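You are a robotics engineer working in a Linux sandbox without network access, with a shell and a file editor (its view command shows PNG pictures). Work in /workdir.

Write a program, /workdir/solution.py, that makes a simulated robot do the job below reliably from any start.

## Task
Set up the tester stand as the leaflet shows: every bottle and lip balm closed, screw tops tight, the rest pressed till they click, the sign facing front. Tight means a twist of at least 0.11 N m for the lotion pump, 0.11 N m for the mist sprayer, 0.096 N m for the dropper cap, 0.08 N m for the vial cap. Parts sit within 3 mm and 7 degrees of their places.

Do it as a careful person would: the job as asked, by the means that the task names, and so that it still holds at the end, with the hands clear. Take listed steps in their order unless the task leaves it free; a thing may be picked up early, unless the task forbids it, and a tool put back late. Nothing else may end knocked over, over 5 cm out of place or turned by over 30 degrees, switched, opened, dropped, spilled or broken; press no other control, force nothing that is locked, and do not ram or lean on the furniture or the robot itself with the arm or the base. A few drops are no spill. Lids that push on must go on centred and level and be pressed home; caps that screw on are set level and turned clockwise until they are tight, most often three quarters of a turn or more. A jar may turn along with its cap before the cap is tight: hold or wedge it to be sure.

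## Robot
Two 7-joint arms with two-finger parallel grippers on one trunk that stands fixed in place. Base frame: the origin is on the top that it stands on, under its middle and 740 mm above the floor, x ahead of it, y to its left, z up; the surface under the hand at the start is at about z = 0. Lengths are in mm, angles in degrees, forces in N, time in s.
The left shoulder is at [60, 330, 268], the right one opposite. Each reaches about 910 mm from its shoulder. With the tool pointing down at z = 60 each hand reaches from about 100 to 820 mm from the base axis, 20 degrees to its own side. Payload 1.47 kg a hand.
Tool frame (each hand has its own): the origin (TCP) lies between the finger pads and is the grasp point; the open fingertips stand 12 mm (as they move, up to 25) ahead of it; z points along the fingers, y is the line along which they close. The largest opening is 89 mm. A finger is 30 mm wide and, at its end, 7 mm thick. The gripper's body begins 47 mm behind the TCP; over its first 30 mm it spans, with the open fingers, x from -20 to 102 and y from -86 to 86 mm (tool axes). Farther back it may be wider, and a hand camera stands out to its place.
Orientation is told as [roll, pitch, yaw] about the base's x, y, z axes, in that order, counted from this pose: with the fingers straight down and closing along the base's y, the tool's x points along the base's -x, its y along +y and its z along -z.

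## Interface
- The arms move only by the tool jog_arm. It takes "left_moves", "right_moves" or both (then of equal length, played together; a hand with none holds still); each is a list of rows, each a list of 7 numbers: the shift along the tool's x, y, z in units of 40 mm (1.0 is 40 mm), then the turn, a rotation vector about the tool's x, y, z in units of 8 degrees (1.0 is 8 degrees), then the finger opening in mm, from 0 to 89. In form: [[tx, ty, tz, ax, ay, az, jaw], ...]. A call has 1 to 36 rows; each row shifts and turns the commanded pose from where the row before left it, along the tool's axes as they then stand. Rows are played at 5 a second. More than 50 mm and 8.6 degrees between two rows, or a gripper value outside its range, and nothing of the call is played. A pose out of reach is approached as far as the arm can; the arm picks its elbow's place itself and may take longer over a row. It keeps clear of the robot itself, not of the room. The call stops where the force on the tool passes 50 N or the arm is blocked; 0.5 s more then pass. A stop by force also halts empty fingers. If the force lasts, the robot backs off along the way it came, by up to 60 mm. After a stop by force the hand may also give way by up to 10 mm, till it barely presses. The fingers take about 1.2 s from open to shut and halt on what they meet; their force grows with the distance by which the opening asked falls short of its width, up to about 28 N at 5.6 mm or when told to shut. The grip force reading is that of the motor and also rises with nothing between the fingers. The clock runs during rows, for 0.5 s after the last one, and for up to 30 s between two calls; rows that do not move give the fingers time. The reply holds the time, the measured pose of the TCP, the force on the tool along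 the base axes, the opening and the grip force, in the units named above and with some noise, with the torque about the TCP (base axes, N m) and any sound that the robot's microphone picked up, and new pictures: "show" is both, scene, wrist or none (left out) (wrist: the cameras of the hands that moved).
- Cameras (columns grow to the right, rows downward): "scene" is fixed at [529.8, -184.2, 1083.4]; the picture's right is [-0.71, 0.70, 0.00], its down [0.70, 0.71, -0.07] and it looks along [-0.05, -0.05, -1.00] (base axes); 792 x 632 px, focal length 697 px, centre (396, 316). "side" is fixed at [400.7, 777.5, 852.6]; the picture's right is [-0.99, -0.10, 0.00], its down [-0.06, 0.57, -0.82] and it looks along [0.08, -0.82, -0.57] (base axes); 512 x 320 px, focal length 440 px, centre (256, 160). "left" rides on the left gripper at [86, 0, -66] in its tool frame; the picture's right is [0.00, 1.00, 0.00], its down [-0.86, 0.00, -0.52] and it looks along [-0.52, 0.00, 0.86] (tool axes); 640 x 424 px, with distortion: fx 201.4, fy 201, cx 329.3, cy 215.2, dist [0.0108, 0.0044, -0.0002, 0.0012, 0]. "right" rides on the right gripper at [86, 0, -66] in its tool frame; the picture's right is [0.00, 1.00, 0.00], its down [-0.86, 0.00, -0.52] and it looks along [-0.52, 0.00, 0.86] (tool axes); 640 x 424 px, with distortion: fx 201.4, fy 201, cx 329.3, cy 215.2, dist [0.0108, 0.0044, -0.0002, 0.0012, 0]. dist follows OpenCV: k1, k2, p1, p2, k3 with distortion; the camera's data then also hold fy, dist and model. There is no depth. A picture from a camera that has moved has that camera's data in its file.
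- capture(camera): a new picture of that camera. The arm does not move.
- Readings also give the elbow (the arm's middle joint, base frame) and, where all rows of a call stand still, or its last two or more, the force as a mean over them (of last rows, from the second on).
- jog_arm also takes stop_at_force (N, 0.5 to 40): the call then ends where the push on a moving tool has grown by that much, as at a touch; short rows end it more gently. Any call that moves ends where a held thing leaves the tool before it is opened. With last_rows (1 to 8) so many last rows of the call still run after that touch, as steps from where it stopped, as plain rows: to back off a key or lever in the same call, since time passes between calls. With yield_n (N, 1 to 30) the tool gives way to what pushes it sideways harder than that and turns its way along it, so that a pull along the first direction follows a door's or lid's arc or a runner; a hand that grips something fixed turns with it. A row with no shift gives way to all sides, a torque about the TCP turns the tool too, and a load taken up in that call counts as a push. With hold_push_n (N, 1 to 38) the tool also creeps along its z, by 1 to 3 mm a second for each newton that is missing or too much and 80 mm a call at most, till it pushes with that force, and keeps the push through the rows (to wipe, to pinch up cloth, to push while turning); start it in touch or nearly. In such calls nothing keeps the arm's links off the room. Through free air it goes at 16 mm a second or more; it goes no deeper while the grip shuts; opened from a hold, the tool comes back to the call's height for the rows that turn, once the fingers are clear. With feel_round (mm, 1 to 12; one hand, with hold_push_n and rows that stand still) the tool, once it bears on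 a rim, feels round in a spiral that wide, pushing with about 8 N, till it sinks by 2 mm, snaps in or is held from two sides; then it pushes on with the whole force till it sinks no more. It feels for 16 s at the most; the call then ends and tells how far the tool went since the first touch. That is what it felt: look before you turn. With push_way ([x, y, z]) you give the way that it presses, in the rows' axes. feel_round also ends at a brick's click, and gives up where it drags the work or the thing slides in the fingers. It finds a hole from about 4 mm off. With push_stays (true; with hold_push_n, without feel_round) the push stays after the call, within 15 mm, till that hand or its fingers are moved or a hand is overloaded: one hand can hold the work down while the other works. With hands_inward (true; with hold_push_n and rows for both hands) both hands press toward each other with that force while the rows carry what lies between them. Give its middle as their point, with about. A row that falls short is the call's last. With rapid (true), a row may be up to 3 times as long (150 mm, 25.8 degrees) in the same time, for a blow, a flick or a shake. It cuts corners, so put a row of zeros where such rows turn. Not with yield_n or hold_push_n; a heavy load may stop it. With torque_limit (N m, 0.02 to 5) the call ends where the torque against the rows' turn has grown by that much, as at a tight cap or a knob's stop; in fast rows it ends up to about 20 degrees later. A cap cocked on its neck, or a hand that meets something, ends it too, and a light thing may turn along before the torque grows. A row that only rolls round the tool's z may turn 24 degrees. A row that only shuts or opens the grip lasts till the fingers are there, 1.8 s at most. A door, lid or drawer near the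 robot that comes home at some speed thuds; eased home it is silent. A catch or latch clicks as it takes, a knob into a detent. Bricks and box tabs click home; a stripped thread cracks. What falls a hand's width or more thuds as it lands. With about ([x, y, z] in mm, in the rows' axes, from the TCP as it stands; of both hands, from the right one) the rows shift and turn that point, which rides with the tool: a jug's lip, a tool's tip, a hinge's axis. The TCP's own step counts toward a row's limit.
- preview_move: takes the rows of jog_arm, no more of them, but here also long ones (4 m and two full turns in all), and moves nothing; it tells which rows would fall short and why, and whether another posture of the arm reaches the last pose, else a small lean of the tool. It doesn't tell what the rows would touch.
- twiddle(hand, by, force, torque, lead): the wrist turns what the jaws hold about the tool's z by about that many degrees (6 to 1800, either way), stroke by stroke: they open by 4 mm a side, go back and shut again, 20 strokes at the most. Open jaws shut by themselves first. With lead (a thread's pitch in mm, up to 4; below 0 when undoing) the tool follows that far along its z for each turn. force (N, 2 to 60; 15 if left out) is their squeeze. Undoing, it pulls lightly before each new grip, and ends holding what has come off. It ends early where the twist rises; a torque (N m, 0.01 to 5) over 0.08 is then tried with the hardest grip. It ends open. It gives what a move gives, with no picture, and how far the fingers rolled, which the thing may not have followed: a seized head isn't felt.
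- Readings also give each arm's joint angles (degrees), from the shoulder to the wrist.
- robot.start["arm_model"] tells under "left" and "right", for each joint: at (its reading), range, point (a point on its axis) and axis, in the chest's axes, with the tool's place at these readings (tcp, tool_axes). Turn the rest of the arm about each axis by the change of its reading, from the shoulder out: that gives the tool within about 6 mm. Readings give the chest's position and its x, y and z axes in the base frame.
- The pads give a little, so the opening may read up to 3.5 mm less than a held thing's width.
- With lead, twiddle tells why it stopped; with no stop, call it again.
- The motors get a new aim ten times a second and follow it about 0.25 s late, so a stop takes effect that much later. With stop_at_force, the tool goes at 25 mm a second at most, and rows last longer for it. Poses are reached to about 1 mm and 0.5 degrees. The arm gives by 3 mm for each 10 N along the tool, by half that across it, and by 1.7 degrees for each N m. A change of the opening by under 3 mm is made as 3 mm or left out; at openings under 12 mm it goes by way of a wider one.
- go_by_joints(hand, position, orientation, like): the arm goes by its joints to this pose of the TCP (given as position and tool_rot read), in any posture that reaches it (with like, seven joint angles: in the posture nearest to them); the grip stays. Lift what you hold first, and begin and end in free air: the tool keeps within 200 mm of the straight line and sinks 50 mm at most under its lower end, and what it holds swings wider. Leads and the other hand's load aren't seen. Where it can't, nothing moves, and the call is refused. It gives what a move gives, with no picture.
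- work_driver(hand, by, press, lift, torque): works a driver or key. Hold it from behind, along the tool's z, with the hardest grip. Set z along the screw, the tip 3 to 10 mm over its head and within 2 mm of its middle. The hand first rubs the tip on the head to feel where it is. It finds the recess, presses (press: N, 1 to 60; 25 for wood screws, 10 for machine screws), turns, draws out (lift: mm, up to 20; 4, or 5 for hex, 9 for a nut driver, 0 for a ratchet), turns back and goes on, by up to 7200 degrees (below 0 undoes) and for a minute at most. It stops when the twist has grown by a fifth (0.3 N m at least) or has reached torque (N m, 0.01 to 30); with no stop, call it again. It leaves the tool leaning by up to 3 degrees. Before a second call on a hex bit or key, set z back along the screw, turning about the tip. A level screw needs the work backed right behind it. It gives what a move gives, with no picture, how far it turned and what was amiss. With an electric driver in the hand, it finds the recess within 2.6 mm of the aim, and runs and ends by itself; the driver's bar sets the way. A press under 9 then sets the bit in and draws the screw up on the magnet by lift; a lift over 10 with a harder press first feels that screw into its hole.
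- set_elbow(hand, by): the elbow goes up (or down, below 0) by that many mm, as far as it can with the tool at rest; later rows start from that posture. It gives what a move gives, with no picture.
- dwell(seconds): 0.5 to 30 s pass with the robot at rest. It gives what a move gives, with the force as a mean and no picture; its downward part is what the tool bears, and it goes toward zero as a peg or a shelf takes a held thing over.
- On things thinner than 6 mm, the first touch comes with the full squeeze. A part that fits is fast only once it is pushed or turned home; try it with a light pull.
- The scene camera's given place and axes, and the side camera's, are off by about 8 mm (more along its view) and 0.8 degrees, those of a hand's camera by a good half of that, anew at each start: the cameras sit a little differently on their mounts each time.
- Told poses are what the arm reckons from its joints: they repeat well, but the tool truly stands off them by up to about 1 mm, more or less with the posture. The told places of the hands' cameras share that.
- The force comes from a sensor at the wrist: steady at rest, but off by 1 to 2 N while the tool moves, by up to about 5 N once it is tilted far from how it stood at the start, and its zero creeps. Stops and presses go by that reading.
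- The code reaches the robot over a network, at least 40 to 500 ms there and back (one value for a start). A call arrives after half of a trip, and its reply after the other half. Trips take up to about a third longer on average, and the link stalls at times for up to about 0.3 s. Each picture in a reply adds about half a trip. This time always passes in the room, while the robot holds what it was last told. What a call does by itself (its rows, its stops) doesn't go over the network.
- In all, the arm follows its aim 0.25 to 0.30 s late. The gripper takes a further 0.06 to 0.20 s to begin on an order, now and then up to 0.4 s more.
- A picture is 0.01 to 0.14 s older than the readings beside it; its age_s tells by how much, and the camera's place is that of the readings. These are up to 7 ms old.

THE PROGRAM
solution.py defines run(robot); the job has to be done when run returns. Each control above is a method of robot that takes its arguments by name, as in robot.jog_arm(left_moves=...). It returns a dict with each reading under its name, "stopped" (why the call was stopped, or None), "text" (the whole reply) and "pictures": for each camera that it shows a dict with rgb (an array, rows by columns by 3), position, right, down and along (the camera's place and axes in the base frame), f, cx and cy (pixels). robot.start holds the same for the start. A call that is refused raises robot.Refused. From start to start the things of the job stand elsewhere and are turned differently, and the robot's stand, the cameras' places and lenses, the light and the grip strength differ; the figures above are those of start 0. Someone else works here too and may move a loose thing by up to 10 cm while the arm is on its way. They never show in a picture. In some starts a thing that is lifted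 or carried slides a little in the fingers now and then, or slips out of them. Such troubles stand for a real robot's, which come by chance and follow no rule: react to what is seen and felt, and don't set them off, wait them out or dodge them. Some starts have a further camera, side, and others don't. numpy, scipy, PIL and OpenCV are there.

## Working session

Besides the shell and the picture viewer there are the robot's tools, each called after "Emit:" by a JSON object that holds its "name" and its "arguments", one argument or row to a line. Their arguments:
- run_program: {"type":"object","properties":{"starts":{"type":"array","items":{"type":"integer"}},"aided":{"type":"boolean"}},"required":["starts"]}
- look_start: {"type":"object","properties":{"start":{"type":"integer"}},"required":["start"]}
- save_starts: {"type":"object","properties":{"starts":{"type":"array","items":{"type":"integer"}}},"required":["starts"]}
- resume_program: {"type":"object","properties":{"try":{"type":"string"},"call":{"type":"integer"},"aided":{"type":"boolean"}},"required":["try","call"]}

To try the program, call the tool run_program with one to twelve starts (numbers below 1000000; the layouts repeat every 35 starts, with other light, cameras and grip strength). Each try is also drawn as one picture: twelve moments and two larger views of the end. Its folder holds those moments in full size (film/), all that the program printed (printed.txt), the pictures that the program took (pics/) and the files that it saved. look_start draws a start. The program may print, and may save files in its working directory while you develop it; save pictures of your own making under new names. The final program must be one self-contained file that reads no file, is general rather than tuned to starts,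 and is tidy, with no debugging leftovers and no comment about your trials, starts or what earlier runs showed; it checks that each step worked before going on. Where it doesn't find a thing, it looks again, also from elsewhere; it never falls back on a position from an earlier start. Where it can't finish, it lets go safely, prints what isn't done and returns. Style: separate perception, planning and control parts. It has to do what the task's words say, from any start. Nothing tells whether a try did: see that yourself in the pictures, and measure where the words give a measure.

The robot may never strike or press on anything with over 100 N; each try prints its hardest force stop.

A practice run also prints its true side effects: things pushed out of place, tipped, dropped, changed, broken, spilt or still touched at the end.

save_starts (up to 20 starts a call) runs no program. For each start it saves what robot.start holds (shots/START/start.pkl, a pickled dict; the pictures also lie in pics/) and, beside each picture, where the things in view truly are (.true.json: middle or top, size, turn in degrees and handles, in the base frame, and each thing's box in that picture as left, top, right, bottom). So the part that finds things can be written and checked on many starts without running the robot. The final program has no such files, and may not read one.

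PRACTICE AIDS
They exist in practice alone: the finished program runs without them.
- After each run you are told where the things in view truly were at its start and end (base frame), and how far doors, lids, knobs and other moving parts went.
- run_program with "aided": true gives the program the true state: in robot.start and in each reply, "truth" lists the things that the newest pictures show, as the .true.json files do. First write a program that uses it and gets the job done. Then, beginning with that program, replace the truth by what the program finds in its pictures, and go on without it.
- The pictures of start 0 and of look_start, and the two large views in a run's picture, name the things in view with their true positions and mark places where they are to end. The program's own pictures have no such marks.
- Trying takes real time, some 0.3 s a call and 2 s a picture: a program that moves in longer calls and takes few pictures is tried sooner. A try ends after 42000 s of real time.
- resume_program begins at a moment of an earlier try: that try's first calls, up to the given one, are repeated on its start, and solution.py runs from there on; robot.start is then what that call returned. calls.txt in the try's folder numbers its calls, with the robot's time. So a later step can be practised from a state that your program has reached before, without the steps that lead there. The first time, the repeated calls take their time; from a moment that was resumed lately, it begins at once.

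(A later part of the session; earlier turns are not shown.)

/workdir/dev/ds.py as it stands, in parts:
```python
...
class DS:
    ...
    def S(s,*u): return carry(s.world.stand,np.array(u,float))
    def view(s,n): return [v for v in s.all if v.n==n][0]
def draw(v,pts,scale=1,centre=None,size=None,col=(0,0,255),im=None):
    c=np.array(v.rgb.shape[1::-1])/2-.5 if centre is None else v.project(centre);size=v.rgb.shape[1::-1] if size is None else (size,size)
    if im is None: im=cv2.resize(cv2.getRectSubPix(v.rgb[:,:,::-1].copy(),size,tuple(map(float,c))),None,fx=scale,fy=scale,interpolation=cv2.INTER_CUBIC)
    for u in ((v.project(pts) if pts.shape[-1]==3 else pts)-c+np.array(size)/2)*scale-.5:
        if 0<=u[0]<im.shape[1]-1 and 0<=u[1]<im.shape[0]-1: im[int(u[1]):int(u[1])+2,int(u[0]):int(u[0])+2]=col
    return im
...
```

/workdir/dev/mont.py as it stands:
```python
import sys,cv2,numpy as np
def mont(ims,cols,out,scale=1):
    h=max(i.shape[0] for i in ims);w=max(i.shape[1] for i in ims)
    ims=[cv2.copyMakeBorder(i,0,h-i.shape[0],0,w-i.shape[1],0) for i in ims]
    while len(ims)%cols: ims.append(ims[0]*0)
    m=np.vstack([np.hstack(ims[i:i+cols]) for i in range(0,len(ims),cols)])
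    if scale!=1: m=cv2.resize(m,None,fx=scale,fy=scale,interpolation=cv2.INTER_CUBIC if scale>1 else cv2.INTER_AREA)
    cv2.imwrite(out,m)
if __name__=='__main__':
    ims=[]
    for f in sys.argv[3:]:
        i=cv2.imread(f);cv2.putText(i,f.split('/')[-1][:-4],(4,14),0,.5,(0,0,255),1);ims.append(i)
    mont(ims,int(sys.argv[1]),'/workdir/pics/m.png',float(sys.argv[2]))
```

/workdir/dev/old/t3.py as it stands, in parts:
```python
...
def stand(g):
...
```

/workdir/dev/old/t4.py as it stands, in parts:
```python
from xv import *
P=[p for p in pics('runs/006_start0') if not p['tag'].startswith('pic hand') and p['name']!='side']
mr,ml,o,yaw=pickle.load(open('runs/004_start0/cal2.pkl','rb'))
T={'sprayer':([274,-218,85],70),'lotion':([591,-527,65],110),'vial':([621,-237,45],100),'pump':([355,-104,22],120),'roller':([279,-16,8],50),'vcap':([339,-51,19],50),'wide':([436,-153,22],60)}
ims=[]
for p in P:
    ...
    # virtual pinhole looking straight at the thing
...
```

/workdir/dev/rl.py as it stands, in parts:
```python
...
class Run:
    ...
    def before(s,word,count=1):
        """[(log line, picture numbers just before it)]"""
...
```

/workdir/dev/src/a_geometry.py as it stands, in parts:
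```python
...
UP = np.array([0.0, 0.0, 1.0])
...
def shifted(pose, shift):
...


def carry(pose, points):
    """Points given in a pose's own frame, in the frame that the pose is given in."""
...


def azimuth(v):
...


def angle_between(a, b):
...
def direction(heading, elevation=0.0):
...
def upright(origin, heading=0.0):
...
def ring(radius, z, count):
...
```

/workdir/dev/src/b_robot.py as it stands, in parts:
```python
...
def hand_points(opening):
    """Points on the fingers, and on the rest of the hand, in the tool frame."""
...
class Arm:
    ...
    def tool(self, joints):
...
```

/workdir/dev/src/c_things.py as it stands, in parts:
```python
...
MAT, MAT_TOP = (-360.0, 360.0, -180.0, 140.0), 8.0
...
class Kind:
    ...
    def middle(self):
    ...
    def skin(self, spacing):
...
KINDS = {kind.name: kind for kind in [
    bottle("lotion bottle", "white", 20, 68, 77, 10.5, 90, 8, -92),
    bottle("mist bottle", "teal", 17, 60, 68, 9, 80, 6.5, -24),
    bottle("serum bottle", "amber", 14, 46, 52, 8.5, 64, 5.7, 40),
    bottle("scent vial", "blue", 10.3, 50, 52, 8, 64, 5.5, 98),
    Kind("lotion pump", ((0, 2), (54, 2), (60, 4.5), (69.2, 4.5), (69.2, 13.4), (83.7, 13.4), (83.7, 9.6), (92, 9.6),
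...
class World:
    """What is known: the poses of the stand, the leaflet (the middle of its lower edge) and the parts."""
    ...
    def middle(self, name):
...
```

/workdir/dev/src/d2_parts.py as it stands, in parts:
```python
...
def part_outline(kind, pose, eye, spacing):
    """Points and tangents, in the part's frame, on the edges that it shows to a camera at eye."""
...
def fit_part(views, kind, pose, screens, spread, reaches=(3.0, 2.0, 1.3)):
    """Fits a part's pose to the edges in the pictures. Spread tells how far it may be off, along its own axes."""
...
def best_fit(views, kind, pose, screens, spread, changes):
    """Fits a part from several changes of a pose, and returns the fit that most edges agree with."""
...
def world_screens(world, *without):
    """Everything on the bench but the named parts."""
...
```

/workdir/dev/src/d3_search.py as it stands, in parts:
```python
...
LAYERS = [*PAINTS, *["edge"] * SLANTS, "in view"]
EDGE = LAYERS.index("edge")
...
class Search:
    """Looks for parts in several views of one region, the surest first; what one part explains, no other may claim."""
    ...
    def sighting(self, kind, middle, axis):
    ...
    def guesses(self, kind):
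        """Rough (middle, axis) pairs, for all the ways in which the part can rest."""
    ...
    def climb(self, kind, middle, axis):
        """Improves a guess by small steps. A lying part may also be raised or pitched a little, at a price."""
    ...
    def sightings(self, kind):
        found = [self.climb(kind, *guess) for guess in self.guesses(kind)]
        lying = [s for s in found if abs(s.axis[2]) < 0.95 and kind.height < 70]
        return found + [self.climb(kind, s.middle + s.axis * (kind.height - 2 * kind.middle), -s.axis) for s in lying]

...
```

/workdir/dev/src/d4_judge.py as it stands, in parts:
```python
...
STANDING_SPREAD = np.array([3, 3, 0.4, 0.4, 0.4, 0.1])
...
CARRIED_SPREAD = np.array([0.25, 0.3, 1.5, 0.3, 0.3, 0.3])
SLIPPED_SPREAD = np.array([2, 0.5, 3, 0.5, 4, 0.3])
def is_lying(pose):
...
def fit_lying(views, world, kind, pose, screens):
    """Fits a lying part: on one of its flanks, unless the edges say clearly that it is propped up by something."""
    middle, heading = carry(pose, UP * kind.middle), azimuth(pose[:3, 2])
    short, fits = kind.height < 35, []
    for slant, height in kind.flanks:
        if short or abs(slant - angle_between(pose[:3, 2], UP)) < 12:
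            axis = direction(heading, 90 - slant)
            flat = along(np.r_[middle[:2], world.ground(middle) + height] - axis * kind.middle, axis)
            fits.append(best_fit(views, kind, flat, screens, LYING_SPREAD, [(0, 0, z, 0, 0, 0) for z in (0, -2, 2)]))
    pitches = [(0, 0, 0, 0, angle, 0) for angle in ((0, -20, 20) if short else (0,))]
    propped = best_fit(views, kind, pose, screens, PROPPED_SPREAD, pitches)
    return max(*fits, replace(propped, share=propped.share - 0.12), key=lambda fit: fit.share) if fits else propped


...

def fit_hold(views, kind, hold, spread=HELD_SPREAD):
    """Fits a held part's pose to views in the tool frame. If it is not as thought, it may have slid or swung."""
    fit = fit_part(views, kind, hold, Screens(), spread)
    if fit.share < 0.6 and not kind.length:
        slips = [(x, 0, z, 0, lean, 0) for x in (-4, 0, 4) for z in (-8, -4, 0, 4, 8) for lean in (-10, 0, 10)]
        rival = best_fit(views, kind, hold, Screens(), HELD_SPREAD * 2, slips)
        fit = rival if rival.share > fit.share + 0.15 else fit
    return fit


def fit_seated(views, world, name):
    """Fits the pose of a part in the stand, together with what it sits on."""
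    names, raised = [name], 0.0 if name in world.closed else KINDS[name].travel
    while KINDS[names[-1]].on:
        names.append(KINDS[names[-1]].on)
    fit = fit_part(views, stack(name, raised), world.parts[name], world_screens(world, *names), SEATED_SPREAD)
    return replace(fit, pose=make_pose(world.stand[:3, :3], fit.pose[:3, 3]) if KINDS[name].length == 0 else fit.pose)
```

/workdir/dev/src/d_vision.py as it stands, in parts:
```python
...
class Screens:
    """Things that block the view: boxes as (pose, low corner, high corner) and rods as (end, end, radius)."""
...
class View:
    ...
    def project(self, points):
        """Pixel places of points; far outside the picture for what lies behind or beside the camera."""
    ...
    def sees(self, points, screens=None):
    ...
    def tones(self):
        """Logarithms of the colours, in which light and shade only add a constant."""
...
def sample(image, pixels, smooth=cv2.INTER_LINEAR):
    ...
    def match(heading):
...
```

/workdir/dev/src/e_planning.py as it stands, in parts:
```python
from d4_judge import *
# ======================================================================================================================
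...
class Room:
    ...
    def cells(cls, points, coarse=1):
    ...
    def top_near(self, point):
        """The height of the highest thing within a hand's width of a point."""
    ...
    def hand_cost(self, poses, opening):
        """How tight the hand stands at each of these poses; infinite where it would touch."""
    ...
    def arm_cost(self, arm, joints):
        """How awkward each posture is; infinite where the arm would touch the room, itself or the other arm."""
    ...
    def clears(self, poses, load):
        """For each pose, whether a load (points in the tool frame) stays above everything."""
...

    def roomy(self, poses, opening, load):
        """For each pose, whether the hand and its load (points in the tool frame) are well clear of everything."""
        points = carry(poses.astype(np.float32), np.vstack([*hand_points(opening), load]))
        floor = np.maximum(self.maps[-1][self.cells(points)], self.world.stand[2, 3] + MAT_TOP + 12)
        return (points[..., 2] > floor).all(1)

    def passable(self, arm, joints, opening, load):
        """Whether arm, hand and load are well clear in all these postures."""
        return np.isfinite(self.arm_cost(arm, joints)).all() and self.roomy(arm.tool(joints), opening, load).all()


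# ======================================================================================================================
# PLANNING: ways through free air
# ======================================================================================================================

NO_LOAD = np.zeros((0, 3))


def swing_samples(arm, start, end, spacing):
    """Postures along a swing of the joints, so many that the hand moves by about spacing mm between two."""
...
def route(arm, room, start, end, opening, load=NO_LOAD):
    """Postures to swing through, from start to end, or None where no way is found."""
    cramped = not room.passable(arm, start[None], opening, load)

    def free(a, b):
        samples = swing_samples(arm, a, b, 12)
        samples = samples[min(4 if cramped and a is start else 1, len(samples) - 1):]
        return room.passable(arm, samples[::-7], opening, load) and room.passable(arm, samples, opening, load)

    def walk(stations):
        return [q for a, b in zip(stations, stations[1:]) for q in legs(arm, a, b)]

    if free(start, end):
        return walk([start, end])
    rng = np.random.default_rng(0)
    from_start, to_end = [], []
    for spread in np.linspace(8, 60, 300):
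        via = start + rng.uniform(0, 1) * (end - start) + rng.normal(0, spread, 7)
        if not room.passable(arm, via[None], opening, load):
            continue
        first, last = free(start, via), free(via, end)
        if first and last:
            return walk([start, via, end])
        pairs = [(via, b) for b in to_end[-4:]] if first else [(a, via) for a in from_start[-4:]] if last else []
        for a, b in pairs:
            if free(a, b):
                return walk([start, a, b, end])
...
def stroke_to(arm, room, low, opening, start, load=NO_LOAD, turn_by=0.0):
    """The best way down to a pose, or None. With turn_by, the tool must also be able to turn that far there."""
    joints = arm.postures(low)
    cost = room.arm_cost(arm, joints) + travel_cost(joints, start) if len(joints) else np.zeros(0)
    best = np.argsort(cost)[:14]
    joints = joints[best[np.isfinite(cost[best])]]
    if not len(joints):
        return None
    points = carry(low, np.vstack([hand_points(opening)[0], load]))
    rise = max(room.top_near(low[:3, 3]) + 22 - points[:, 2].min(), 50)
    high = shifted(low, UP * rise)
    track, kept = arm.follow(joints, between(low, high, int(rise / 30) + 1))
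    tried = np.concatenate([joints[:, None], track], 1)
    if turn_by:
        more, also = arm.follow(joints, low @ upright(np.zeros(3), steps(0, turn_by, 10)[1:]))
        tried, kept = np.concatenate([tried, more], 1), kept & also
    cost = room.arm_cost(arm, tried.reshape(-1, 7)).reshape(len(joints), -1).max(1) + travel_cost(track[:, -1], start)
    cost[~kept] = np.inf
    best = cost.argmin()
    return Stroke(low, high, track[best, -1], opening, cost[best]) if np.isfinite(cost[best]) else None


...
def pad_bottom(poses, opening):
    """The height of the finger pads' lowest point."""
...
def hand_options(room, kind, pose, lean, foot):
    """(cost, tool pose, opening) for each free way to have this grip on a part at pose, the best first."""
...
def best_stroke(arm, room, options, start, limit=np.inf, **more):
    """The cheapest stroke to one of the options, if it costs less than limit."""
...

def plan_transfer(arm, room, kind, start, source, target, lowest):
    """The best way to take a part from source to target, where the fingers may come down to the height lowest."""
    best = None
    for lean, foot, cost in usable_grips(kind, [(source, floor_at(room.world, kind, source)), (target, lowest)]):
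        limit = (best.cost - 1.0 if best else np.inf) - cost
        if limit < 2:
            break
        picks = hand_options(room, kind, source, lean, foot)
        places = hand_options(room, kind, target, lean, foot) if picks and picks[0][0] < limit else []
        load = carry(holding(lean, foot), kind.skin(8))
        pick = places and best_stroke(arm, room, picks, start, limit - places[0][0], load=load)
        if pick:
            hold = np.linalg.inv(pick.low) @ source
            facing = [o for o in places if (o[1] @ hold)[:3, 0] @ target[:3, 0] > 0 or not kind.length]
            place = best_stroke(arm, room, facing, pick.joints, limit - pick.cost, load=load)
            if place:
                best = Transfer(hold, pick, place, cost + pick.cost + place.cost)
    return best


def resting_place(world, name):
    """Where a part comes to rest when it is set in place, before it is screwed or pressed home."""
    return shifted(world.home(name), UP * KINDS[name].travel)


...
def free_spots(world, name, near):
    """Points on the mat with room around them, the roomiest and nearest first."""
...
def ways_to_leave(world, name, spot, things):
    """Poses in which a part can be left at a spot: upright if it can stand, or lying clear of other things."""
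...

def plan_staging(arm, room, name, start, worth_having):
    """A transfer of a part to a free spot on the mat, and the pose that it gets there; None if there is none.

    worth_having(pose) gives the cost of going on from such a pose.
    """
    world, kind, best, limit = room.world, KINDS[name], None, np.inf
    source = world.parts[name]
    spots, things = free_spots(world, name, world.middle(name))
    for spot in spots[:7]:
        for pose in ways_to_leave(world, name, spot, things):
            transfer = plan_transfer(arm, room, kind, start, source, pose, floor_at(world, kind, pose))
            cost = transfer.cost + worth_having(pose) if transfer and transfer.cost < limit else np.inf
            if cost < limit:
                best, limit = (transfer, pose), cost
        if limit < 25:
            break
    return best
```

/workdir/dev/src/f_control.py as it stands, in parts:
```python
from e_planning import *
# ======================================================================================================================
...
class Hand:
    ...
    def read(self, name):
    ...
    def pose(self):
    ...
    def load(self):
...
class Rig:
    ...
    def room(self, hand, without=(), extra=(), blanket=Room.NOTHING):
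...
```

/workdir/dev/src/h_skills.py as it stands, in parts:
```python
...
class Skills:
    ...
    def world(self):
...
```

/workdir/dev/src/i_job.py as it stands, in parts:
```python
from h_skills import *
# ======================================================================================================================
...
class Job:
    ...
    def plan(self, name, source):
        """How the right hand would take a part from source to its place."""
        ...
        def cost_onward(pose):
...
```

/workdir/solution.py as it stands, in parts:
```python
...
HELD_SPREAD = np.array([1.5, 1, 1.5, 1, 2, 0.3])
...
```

View /workdir/pics/m.png

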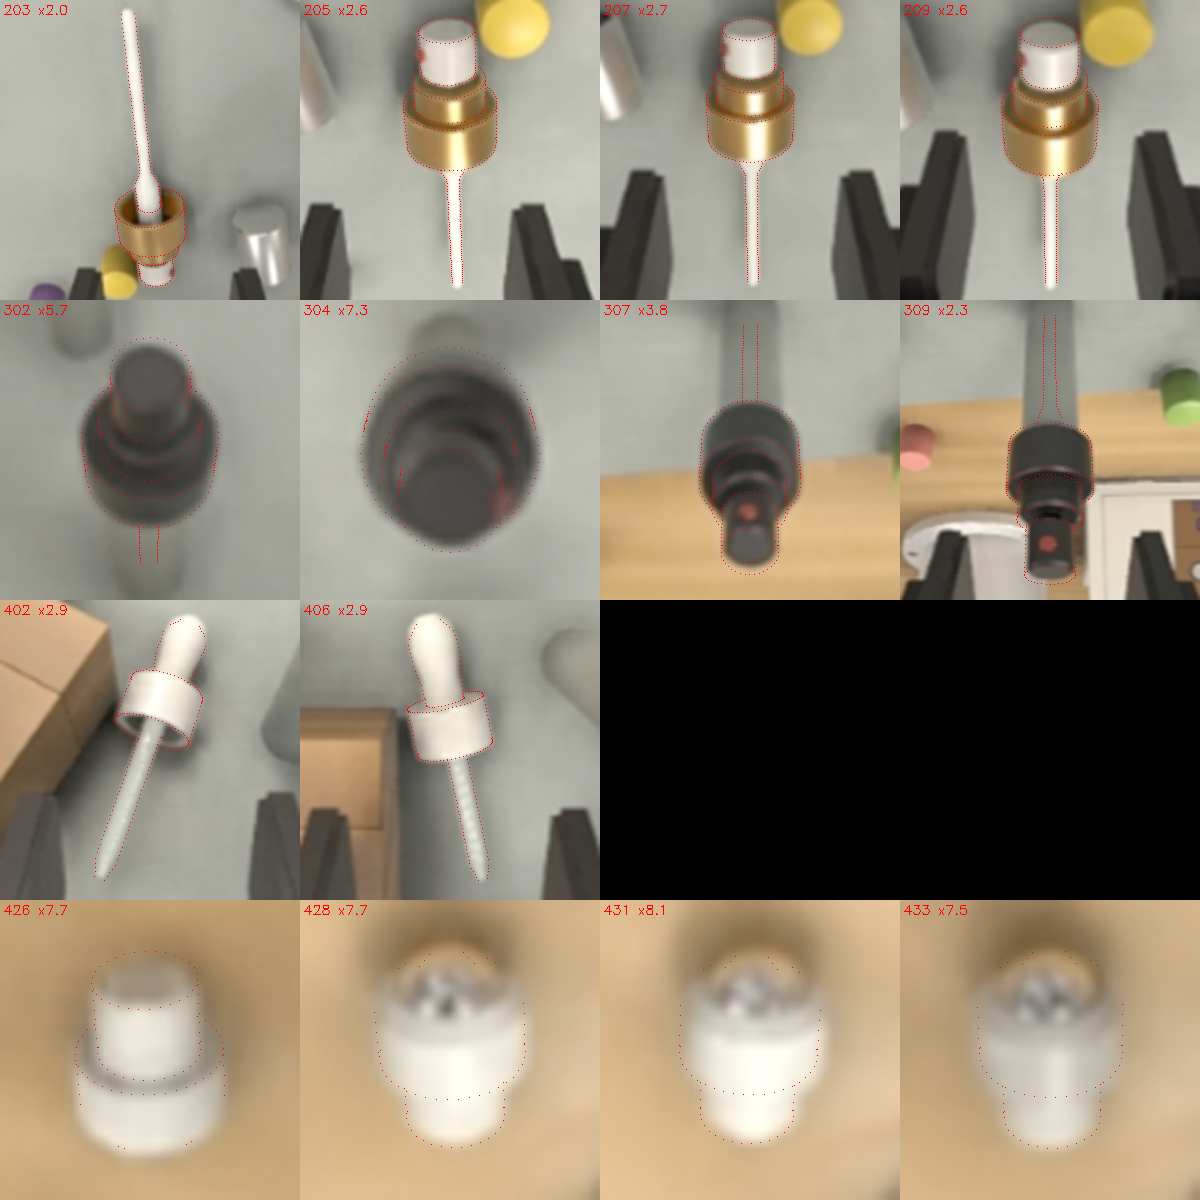

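```bash
cd /workdir/dev; cat > ed.py <<'EOF'
def sub(f,a,b,n=1):
    p=f'/workdir/dev/src/{f}.py';t=open(p).read();assert t.count(a)>=1,(f,a[:70]);open(p,'w').write(t.replace(a,b,n))
def cut(f,start,end,new):
    """replaces from the line that begins with start up to (not including) the one that begins with end"""
    p=f'/workdir/dev/src/{f}.py';t=open(p).read();i=t.index(start);j=t.index(end,i+1) if end else len(t);open(p,'w').write(t[:i]+new+t[j:])
EOF
python - <<'EOF'
from ed import *
cut('d4_judge','def fit_hold(','def fit_seated','''def fit_hold(views, kind, hold, spread):
    """Fits a held part's pose to views in the tool frame. If it is clearly not as thought, it has slid or swung."""
    fit = fit_part(views, kind, hold, Screens(), spread)
    if fit.share < 0.6:
        swing = min(10.0, 500 / max(kind.height, kind.length))
        slips = [(x, 0, z, 0, lean, 0) for x in (-4, 0, 4) for z in (-8, -4, 0, 4, 8) for lean in (-swing, 0, swing)]
        rival = best_fit(views, kind, hold, Screens(), SLIPPED_SPREAD, slips)
        fit = rival if rival.share > fit.share + 0.25 else fit
    return fit


''')
sub('h_skills','spread=HELD_SPREAD','spread=CARRIED_SPREAD')
EOF
python t4.py "vial cap,roller insert,dropper cap"
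```

```text
dropper cap [402, 406] [146.7  72.6  20.7] -125 77.1 0.69
dropper cap [409, 412] [146.6  71.5  19.5] -124 89.7 0.83
dropper cap [415, 418] [146.8  71.1  19.7] -124 89.7 0.83
dropper cap [421, 424] [146.7  71.2  19.3] -124 89.9 0.83
roller insert [426, 428] [391.7 -56.9   7.4] 77 89.8 0.8
roller insert [436, 438] [392.1 -57.4   7.4] 78 89.8 0.86
vial cap [474, 476] [320.7 -70.3  23.5] 23 0.0 0.47
vial cap [500, 502] [321.6 -70.8  18.4] -102 89.9 0.62
vial cap [535, 538] [268.4  25.3  18.5] 19 89.8 0.64
vial cap [540, 543] [268.   25.6  18.7] 21 90.1 0.67
```

View /workdir/pics/m.png

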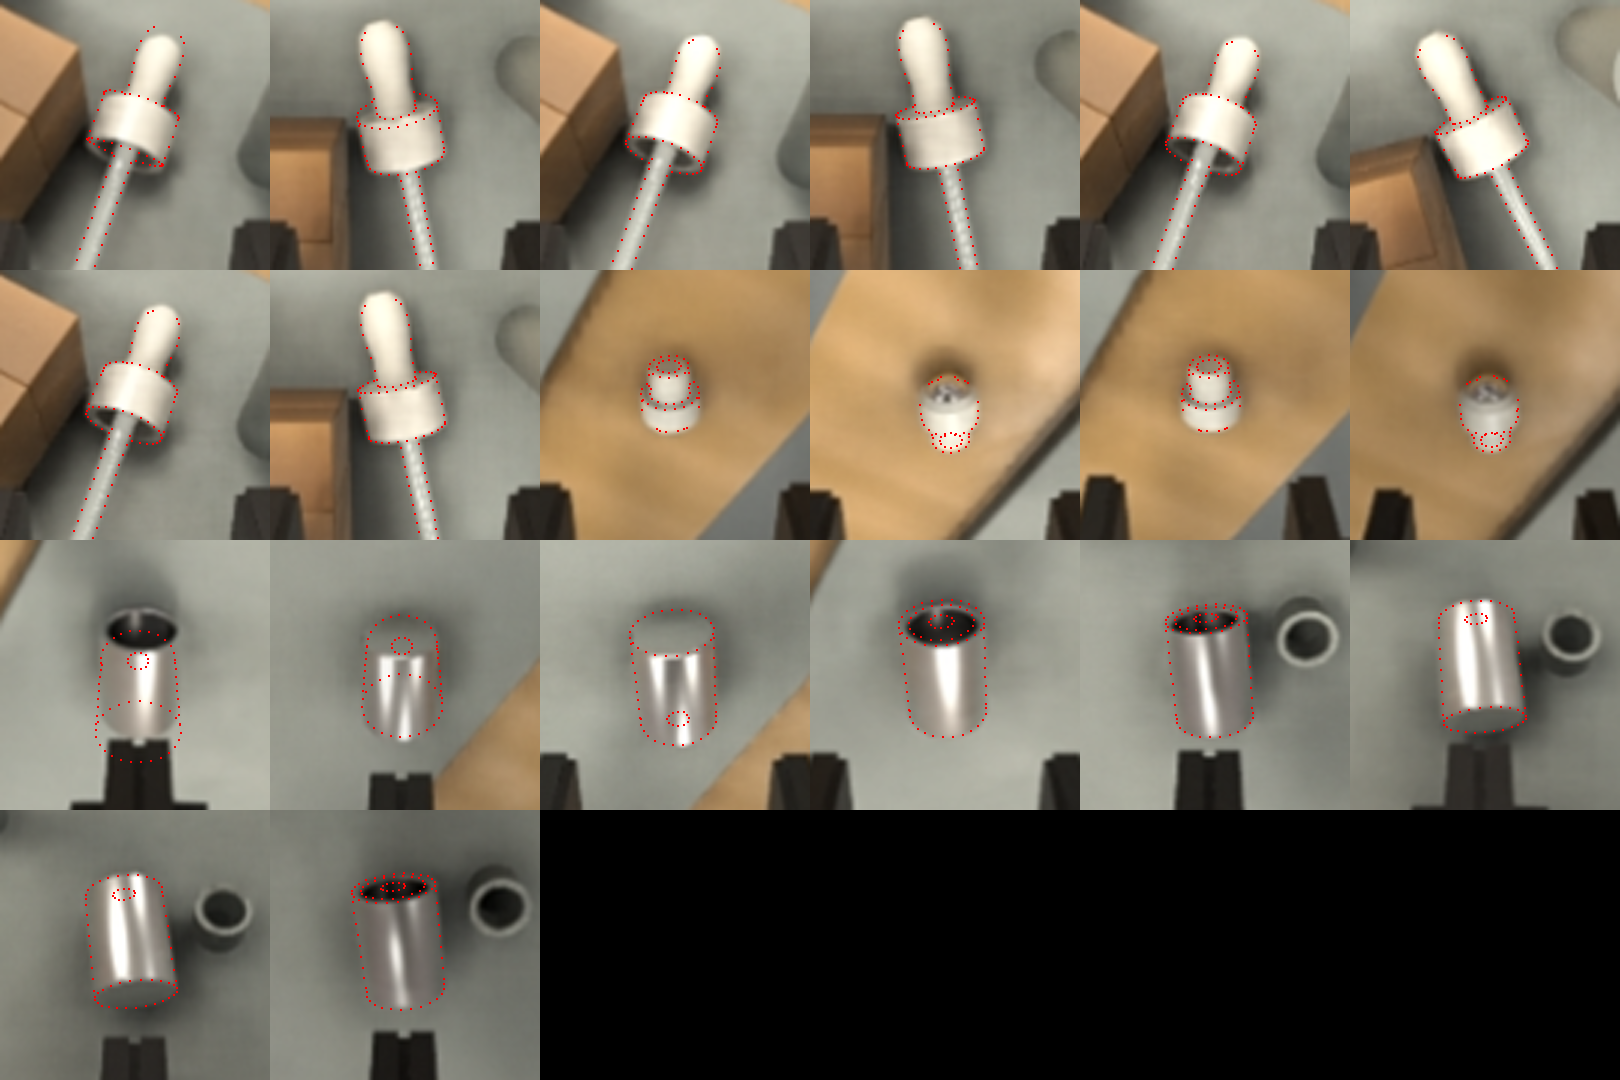

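```bash
cd /workdir/dev; cat tposes.py v4.py | head -40; cat > t5.py <<'EOF'
from rl import *
from v4 import tposes
from ds import DS
def cases(names):
    R=Run('023');st,L=pickle.load(open('/tmp/cal023.pkl','rb'))
    for c in L: R.lens[c][:]=L[c]
    for l,ns in R.before('LOCATE',2):
        n=re.match(r'LOCATE (\w+ \w+|sign)',l).group(1)
        if n in names: yield '023',n,World(st,st@upright([30,231,0],-2.5)),[R.view(k) for k in ns],carry(st,np.array(re.findall(r'\[([^\]]*)\]',l)[0].split(),float)),None
    for r in (0,2,12,20,21):
        D=DS(f'020_start{r}');st,L=pickle.load(open(f'/tmp/cal020_start{r}.pkl','rb'))
        for c in L: D.lens[c][:]=L[c]
        for n in names:
            t=[t for t in D.truth if t['name']==n]
            if not t: continue
            c=np.array(t[0]['centre'])
            def off(v):
                d=(c-v.eye)@v.told[:3,:3];return np.hypot(*d[:2])
            W=sorted(D.close,key=off)[:2]
            if off(W[1])<30: yield r,n,World(st,D.world.leaflet),W,c,t[0]['tilt']
if __name__=='__main__':
  for r,n,w,V,c,tilt in cases(sys.argv[1].split(',')):
    k=KINDS[n];S=Search(V,w,[],c,25);sc=world_screens(w);msg=[]
    for s in sorted(S.sightings(k),key=lambda s:-s.worth)[:7]:
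        f=fit_lying(V,w,k,s.pose,sc) if is_lying(s.pose) else fit_part(V,k,s.pose,sc,STANDING_SPREAD)
        s2=S.sighting(k,carry(f.pose,UP*k.middle),f.pose[:3,2])
        msg.append(f'{s.worth:.0f}:h{azimuth(f.pose[:3,2]):.0f}t{angle_between(f.pose[:3,2],UP):.0f} {f.share:.2f} w{s2.worth:.0f}')
    print(r,n,tilt,' | '.join(msg))
EOF
time python t5.py "vial cap,slim cover,wide cover,roller insert"
```

```text
"""true poses (from truth + edge fits), cached"""
from rect import *
from d3_search import *
def tposes(D):
    f=f'/tmp/tp_{D.run}.pkl'
    if os.path.exists(f): return pickle.load(open(f,'rb'))
    out={}
    for t in D.truth:
        n=t['name']
        if n=='lip balm tube':
            c=np.array(t['centre']);best=[]
            for v in near_views(D,c,4):
                r,g,b=np.log(sample(v.rgb,v.project(c[None]))[0].astype(float)+12)
                best.append(min(COLOURS,key=lambda k:np.hypot(r-g-PAINTS[k][2],b-g-PAINTS[k][3])))
            n=max(set(best),key=best.count)+' tube'
        if n in KINDS and n!='sign': out[n]=from_truth(D,t,n).pose
    pickle.dump(out,open(f,'wb'));return out
if __name__=='__main__':
  acc={};G={0:[],1:[],2:[]}
  for r in (0,2,12,20,21):
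    D=DS(f'020_start{r}');T=tposes(D);print(r,len(T))
    for v in [v for v in D.survey if v.name!='scene']+D.close[::3]:
        off,post,cov=backdrop(v,D.world);g=off.argmin(0);own,tint=shades(v,g,~cov&~post)
        for k in G: 
            m=(off[k]<-10)&~cov&~post
            if m.sum()>3000: G[k].append(np.median(own[:,m],axis=1))
        for n,pose in T.items():
            k=KINDS[n];ax=pose[:3,2];mid=carry(pose,UP*k.middle)
            if n in('vial cap',) : pass
            pts,pa,ar=sprite(k,abs(ax[2])>.95);tw=unit(v.eye-mid);c=tw@ax;row=int(round(np.degrees(np.arccos(c))/10));side=unit(tw-c*ax)
            P=mid+pts[row]@np.stack([side,np.cross(ax,side),ax]);sc=bench_screens(D.world)
            for m,p2 in T.items():
                if m!=n: sc=sc+part_screens(KINDS[m],p2)
            ok=v.sees(P,sc)&(np.linalg.norm(mid-v.eye)<380)
            if not ok.any(): continue
            px=v.project(P[ok]);col=np.stack([sample(o,px) for o in own],1);gg=sample(g.astype(np.uint8),px,cv2.INTER_NEAREST)
            for p,cc,q in zip(pa[row][ok],col,gg): acc.setdefault((list(PAINTS)[p],n if list(PAINTS)[p] in('white','black','clear') and 'tube' not in n else '',min(q,1)),[]).append(cc)
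  np.set_printoptions(precision=2)
  for k in G: print('ground',k,np.mean(G[k],0),np.std(G[k],0))
  for k in sorted(acc):
023 roller insert None 33210:h77t90 0.78 w28595 | 13960:h-103t90 0.60 w8008
023 roller insert None 34857:h78t90 0.88 w29159 | 16585:h-105t90 0.68 w6691
023 vial cap None 11380:h23t0 0.44 w12533 | 9394:h-81t180 0.41 w9140 | 4616:h67t90 0.29 w1450 | 4091:h-121t90 0.41 w1850
023 vial cap None 26850:h-102t90 0.62 w16849 | 20380:h83t90 0.45 w10420 | 2113:h152t0 0.28 w2545 | 1203:h94t180 0.34 w1189
023 vial cap None 28189:h-161t90 0.61 w17494 | 10776:h20t90 0.62 w17899 | 8145:h-26t0 0.41 w6926 | 3127:h109t180 0.39 w3179
023 vial cap None 25340:h21t90 0.67 w12421 | 20450:h-159t90 0.67 w17190 | 5006:h-59t0 0.37 w5404 | 2896:h173t180 0.37 w3429
0 vial cap 90 39975:h74t90 0.82 w44562 | 39059:h-106t90 0.88 w42972 | 3132:h12t0 0.45 w3115 | 1487:h-168t180 0.31 w684
0 slim cover 90 32328:h3t90 0.89 w40477 | 25949:h-176t90 0.91 w41667 | 52:h-128t0 0.40 w56
0 wide cover 0 37639:h-129t0 0.83 w48708 | 273:h142t90 0.22 w-169 | 209:h-33t90 0.24 w54
0 roller insert 90 17446:h78t90 0.70 w10187 | 14603:h-121t73 0.52 w9510
2 vial cap 90 22836:h147t90 0.75 w21163 | 22562:h-33t90 0.74 w19866 | 1961:h-114t0 0.42 w478 | 564:h37t180 0.43 w460
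2 slim cover 90 2642:h-2t90 0.64 w1324 | 2063:h180t90 0.56 w8 | 93:h51t180 0.31 w-8
2 wide cover 0 3547:h-131t0 0.69 w2655
2 roller insert 90 19689:h168t90 0.82 w18528 | 9791:h-34t73 0.59 w4224
12 slim cover 90 67584:h78t90 0.75 w66509 | 58286:h-102t90 0.76 w51245 | 635:h-170t180 0.25 w280
12 wide cover 0 41951:h-8t0 0.59 w40028 | 10588:h149t48 0.34 w2450 | 8589:h-34t90 0.33 w5984
20 vial cap 90 32068:h81t90 0.78 w35541 | 28686:h-99t90 0.84 w34503 | 4525:h-139t0 0.30 w3054 | 280:h28t180 0.27 w79
20 slim cover 90 40855:h53t90 0.90 w40043 | 37220:h-127t90 0.87 w35479 | 1028:h170t180 0.34 w52 | 584:h-75t0 0.37 w459
20 roller insert 71 20525:h-166t73 0.56 w13445 | 10897:h-10t137 0.50 w5336
21 vial cap 109 30893:h142t105 0.59 w33968 | 23113:h-37t87 0.60 w28241 | 6123:h-117t0 0.32 w3368 | 694:h-59t180 0.33 w648
21 slim cover 90 41489:h118t90 0.70 w38512 | 33994:h-60t90 0.66 w37499 | 1435:h140t0 0.24 w1881 | 124:h-101t180 0.28 w18
21 wide cover 0 34563:h121t0 0.68 w29966 | 20883:h-140t90 0.41 w12989 | 18676:h44t90 0.38 w11676 | 1131:h31t180 0.25 w1020
21 roller insert 90 24273:h9t90 0.78 w18680 | 16114:h-168t27 0.63 w11085
real	0m21.744s
user	0m27.443s
sys	0m0.408s
```

```bash
cd /workdir/dev; cat > t6.py <<'EOF'
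from t5 import *
C=list(cases(['vial cap']))
r,n,w,V,c,tilt=C[0];k=KINDS[n];S=Search(V,w,[],c,25);sc=world_screens(w)
m=carry(w.stand,[321.6,-70.8,18.4]);ax=direction(-102.)
s=S.climb(k,m,ax);print(s.score,s.area,s.worth,azimuth(s.axis),s.middle-m);f=fit_lying(V,w,k,s.pose,sc);print(f.share,azimuth(f.pose[:3,2]))
for g in S.guesses(k): print(g[0]-m,azimuth(g[1]),g[1][2],S.sighting(k,*g).score)
o=[]
for e,v in zip(S.evidence,V):
    o.append(draw(v,carry(f.pose,part_outline(k,f.pose,v.eye,3)[0]),3,m,100));p=v.project(m).astype(int)
    for L in (LAYERS.index('silver'),LAYERS.index('black'),None):
        a=e.odds[L] if L else e.odds[EDGE:-1].max(0);a=a[p[1]-50:p[1]+50,p[0]-50:p[0]+50].astype(float);o.append(cv2.resize(np.dstack([np.clip(-a*6,0,255),0*a,np.clip(a*6,0,255)]).astype(np.uint8),None,fx=3,fy=3,interpolation=0))
mont(o,4,'/workdir/pics/m.png')
EOF
python t6.py
```

```text
6000.610083333333 2599.8999999999996 13849.502431709554 -102.0 [ 0.   0.  -2.1]
0.5 -101.95129358553845
[ 0.4 -1.7  3.1] -180.0 -1.0 4460.364
[0.4 1.9 5.1] 0.0 1.0 3746.3965
[-0.   6.5  0. ] -120.00000000000001 0.0 3372.8406666666665
```

View /workdir/pics/m.png

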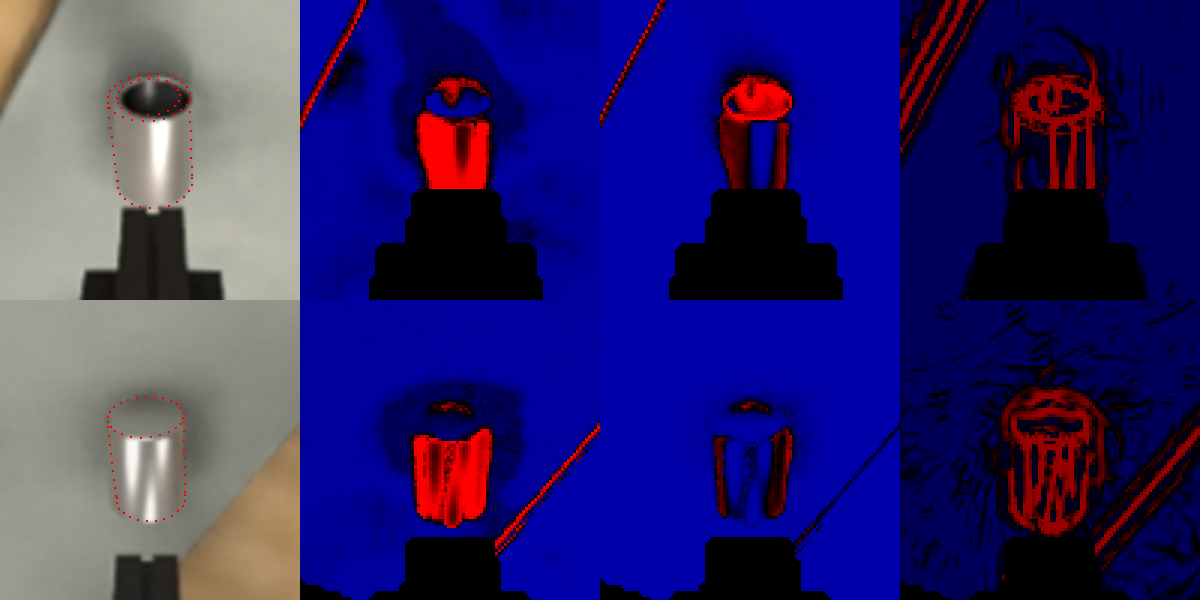

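```bash
cd /workdir/dev; cat > t7.py <<'EOF'
from t5 import *
o=[]
for r,n,w,V,c,tilt in cases(sys.argv[1].split(',')):
    k=KINDS[n];S=Search(V,w,[],c,25);sc=world_screens(w);s=max(S.sightings(k),key=lambda s:s.worth)
    f=fit_lying(V,w,k,s.pose,sc) if is_lying(s.pose) else fit_part(V,k,s.pose,sc,STANDING_SPREAD)
    for v in V:
        im=draw(v,carry(f.pose,np.array([[0,0,0.]])),4,c,70);im=np.clip((im-np.median(im,axis=(0,1)))*2.2+128,0,255).astype(np.uint8)
        cv2.putText(im,f'{r} {n[:4]} {angle_between(v.eye-c,f.pose[:3,2]):.0f}',(3,14),0,.5,(0,0,255));o.append(im)
mont(o,6,'/workdir/pics/m.png')
EOF
python t7.py "slim cover,wide cover"
```

```text
(no output)
```

View /workdir/pics/m.png

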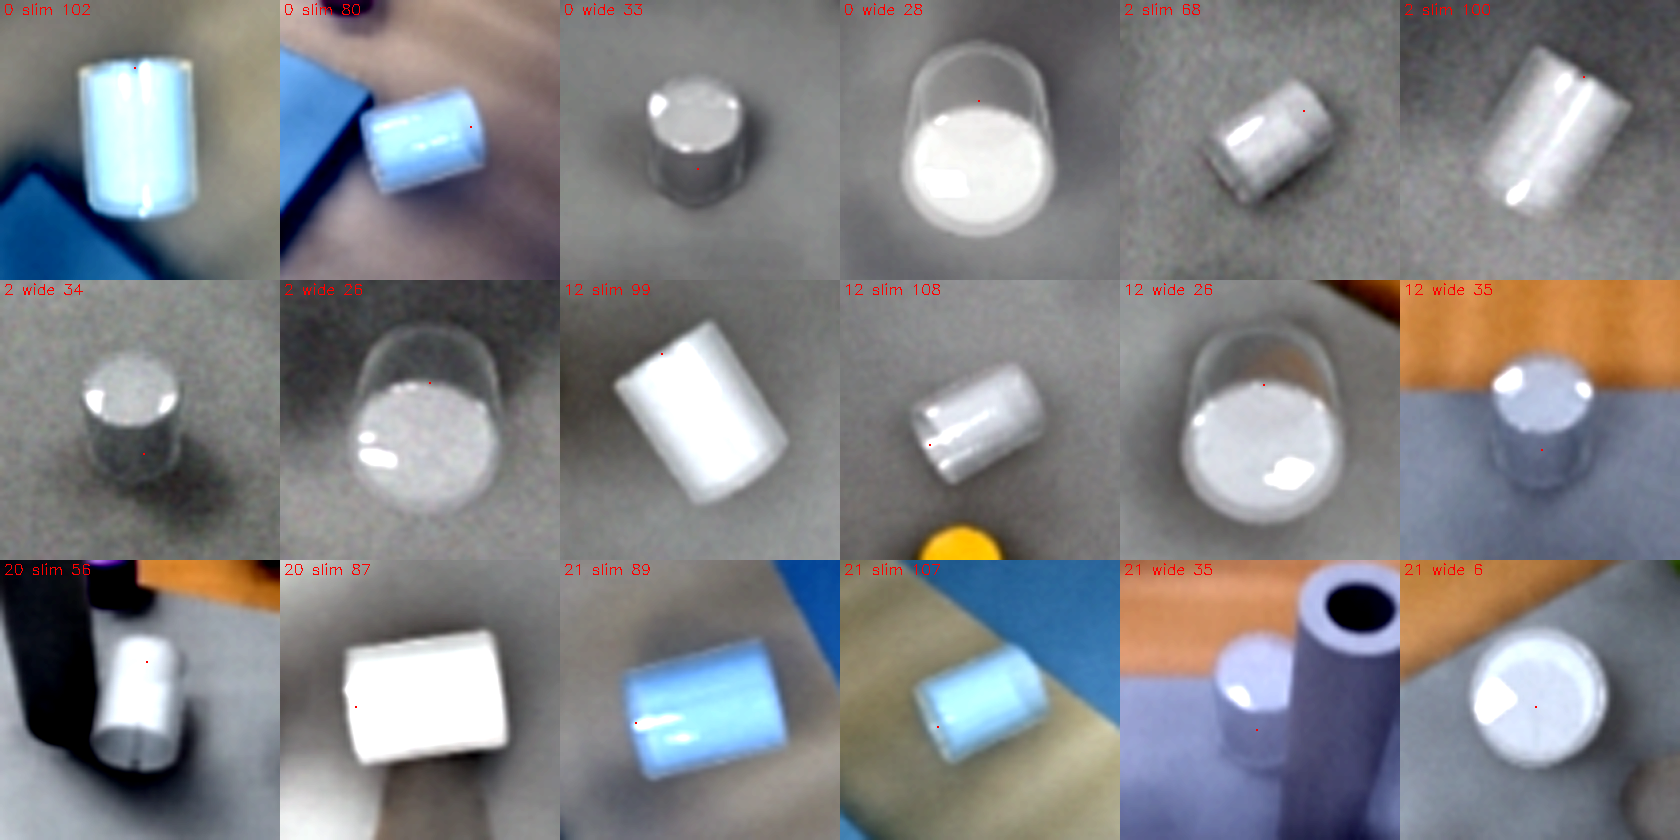

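```bash
cd /workdir/dev; python - <<'EOF'
from ed import *
# ---- perception
sub('d4_judge','if short or abs(slant - angle_between(pose[:3, 2], UP)) < 12:','if short or abs(slant - angle_between(pose[:3, 2], UP)) < 25:')
sub('d3_search','''        found = [self.climb(kind, *guess) for guess in self.guesses(kind)]
''','''        guesses = self.guesses(kind)
        if kind.name in self.world.parts:
            guesses.append((self.world.middle(kind.name), self.world.parts[kind.name][:3, 2]))
        found = [self.climb(kind, *guess) for guess in guesses]
''')
sub('d4_judge','''def fit_seated(''','''def top_is_closed(views, kind, pose):
    """How much more an upright clear cover's top catches the light than its foot, as its closed end does."""
    gains = []
    for view in views:
        green, discs = view.tones()[..., 1], []
        for level in (kind.height, 0.0):
            points = carry(pose, np.vstack([ring(share * kind.width / 2, level, 16) for share in (0.3, 0.55, 0.75)]))
            discs.append(sample(green, view.project(points[view.sees(points)])))
        if min(map(len, discs)) > 12:
            gains.append(np.median(discs[0]) - np.median(discs[1]))
    return np.mean(gains) if gains else 0.0


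def fit_seated(''')
# ---- planning
cut('e_planning','    def roomy(self','# ====','''    def roomy(self, poses, opening, load):
        """For each pose, whether the hand and its load (points in the tool frame) are well clear of everything."""
        points = carry(poses.astype(np.float32), np.vstack([*hand_points(opening), load]))
        floor = np.maximum(self.maps[-1][self.cells(points)], self.world.stand[2, 3] + MAT_TOP + 12)
        return (points[..., 2] > floor).all(1)

    def passable(self, arm, joints, opening, load, ends):
        """Whether arm, hand and load are well clear in all these postures; near the two ends, just clear will do."""
        if not np.isfinite(self.arm_cost(arm, joints)).all():
            return False
        poses = arm.tool(joints)
        tight = poses[~self.roomy(poses, opening, load)]
        near = np.linalg.norm(tight[:, None, :3, 3] - ends, axis=2).min(1) < 50
        return near.all() and np.isfinite(self.hand_cost(tight, opening)).all() and self.clears(tight, load).all()


''')
sub('e_planning','''    cramped = not room.passable(arm, start[None], opening, load)

    def free(a, b):
        samples = swing_samples(arm, a, b, 12)
        samples = samples[min(4 if cramped and a is start else 1, len(samples) - 1):]
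        return room.passable(arm, samples[::-7], opening, load) and room.passable(arm, samples, opening, load)
''','''    ends = arm.tool(np.array([start, end]))[:, :3, 3]

    def passable(joints):
        return room.passable(arm, joints, opening, load, ends)

    cramped = not passable(start[None])

    def free(a, b):
        samples = swing_samples(arm, a, b, 12)
        samples = samples[min(4 if cramped and a is start else 1, len(samples) - 1):]
        return passable(samples[::-7]) and passable(samples)
''')
sub('e_planning','if not room.passable(arm, via[None], opening, load):','if not passable(via[None]):')
sub('e_planning','''    rise = max(room.top_near(low[:3, 3]) + 22 - points[:, 2].min(), 50)
''','''    rises = max(room.top_near(low[:3, 3]) + 22 - points[:, 2].min(), 50) + np.arange(0, 61, 20)
    rise = rises[room.roomy(shifted(low, UP * rises[:, None]), opening, load).argmax()]
''')
cut('e_planning','def plan_staging(',None,'''def best_leaving(world, name, plan, cost_onward):
    """The best plan(pose) that leaves a part at a free spot on the mat, and that pose; None if there is none.

    cost_onward(pose) gives the cost of going on from there.
    """
    best, limit = None, np.inf
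    spots, things = free_spots(world, name, world.middle(name))
    for spot in spots[:7]:
        for pose in ways_to_leave(world, name, spot, things):
            found = plan(pose)
            cost = found.cost + cost_onward(pose) if found and found.cost < limit - 4 else np.inf
            if cost < limit:
                best, limit = (replace(found, cost=cost), pose), cost
        if limit < 22:
            break
    return best
''')
sub('e_planning','''def resting_place(world, name):''','''def plan_placing(arm, room, kind, start, hold, target, lowest):
    """The best way down to a target with a part that is already held."""
    lean = np.degrees(np.arctan2(hold[0, 2], -hold[2, 2]))
    options = [(cost, pose, opening) for cost, pose, opening in hand_options(room, kind, target, lean, hold[:3, 3])
               if pad_bottom(pose, kind.width) > lowest and faces_alike(kind, pose @ hold, target)]
    return best_stroke(arm, room, options, start, load=carry(hold, kind.skin(8)))


def resting_place(world, name):''')
sub('e_planning','''            facing = [o for o in places if (o[1] @ hold)[:3, 0] @ target[:3, 0] > 0 or not kind.length]
''','''            facing = [option for option in places if faces_alike(kind, option[1] @ hold, target)]
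''')
sub('e_planning','''def plan_transfer(''','''def faces_alike(kind, pose, target):
    return not kind.length or pose[:3, 0] @ target[:3, 0] > 0


def plan_transfer(''')
EOF
grep -n "jog_is_free\|gap_to_segment\|SEE_THROUGH" src/*.py | cut -c1-140
```

```text
src/a_geometry.py:167:def gap_to_segment(points, a, b):
src/d3_search.py:18:SEE_THROUGH = {"clear": 0.12, "silver": 0.1, "amber": 0.6}           # the share of the ground's hue that a paint takes 
src/d3_search.py:143:            pure, at_edge = (bell(c[0], *paint[:2]) * hue_density(c - SEE_THROUGH.get(name, 0) * plain, *paint[2:])
src/e_planning.py:153:    strays = gap_to_segment(path, path[0], path[-1] + 1e-3).max()
src/e_planning.py:267:def jog_is_free(arm, room, start, poses, opening, load):
```

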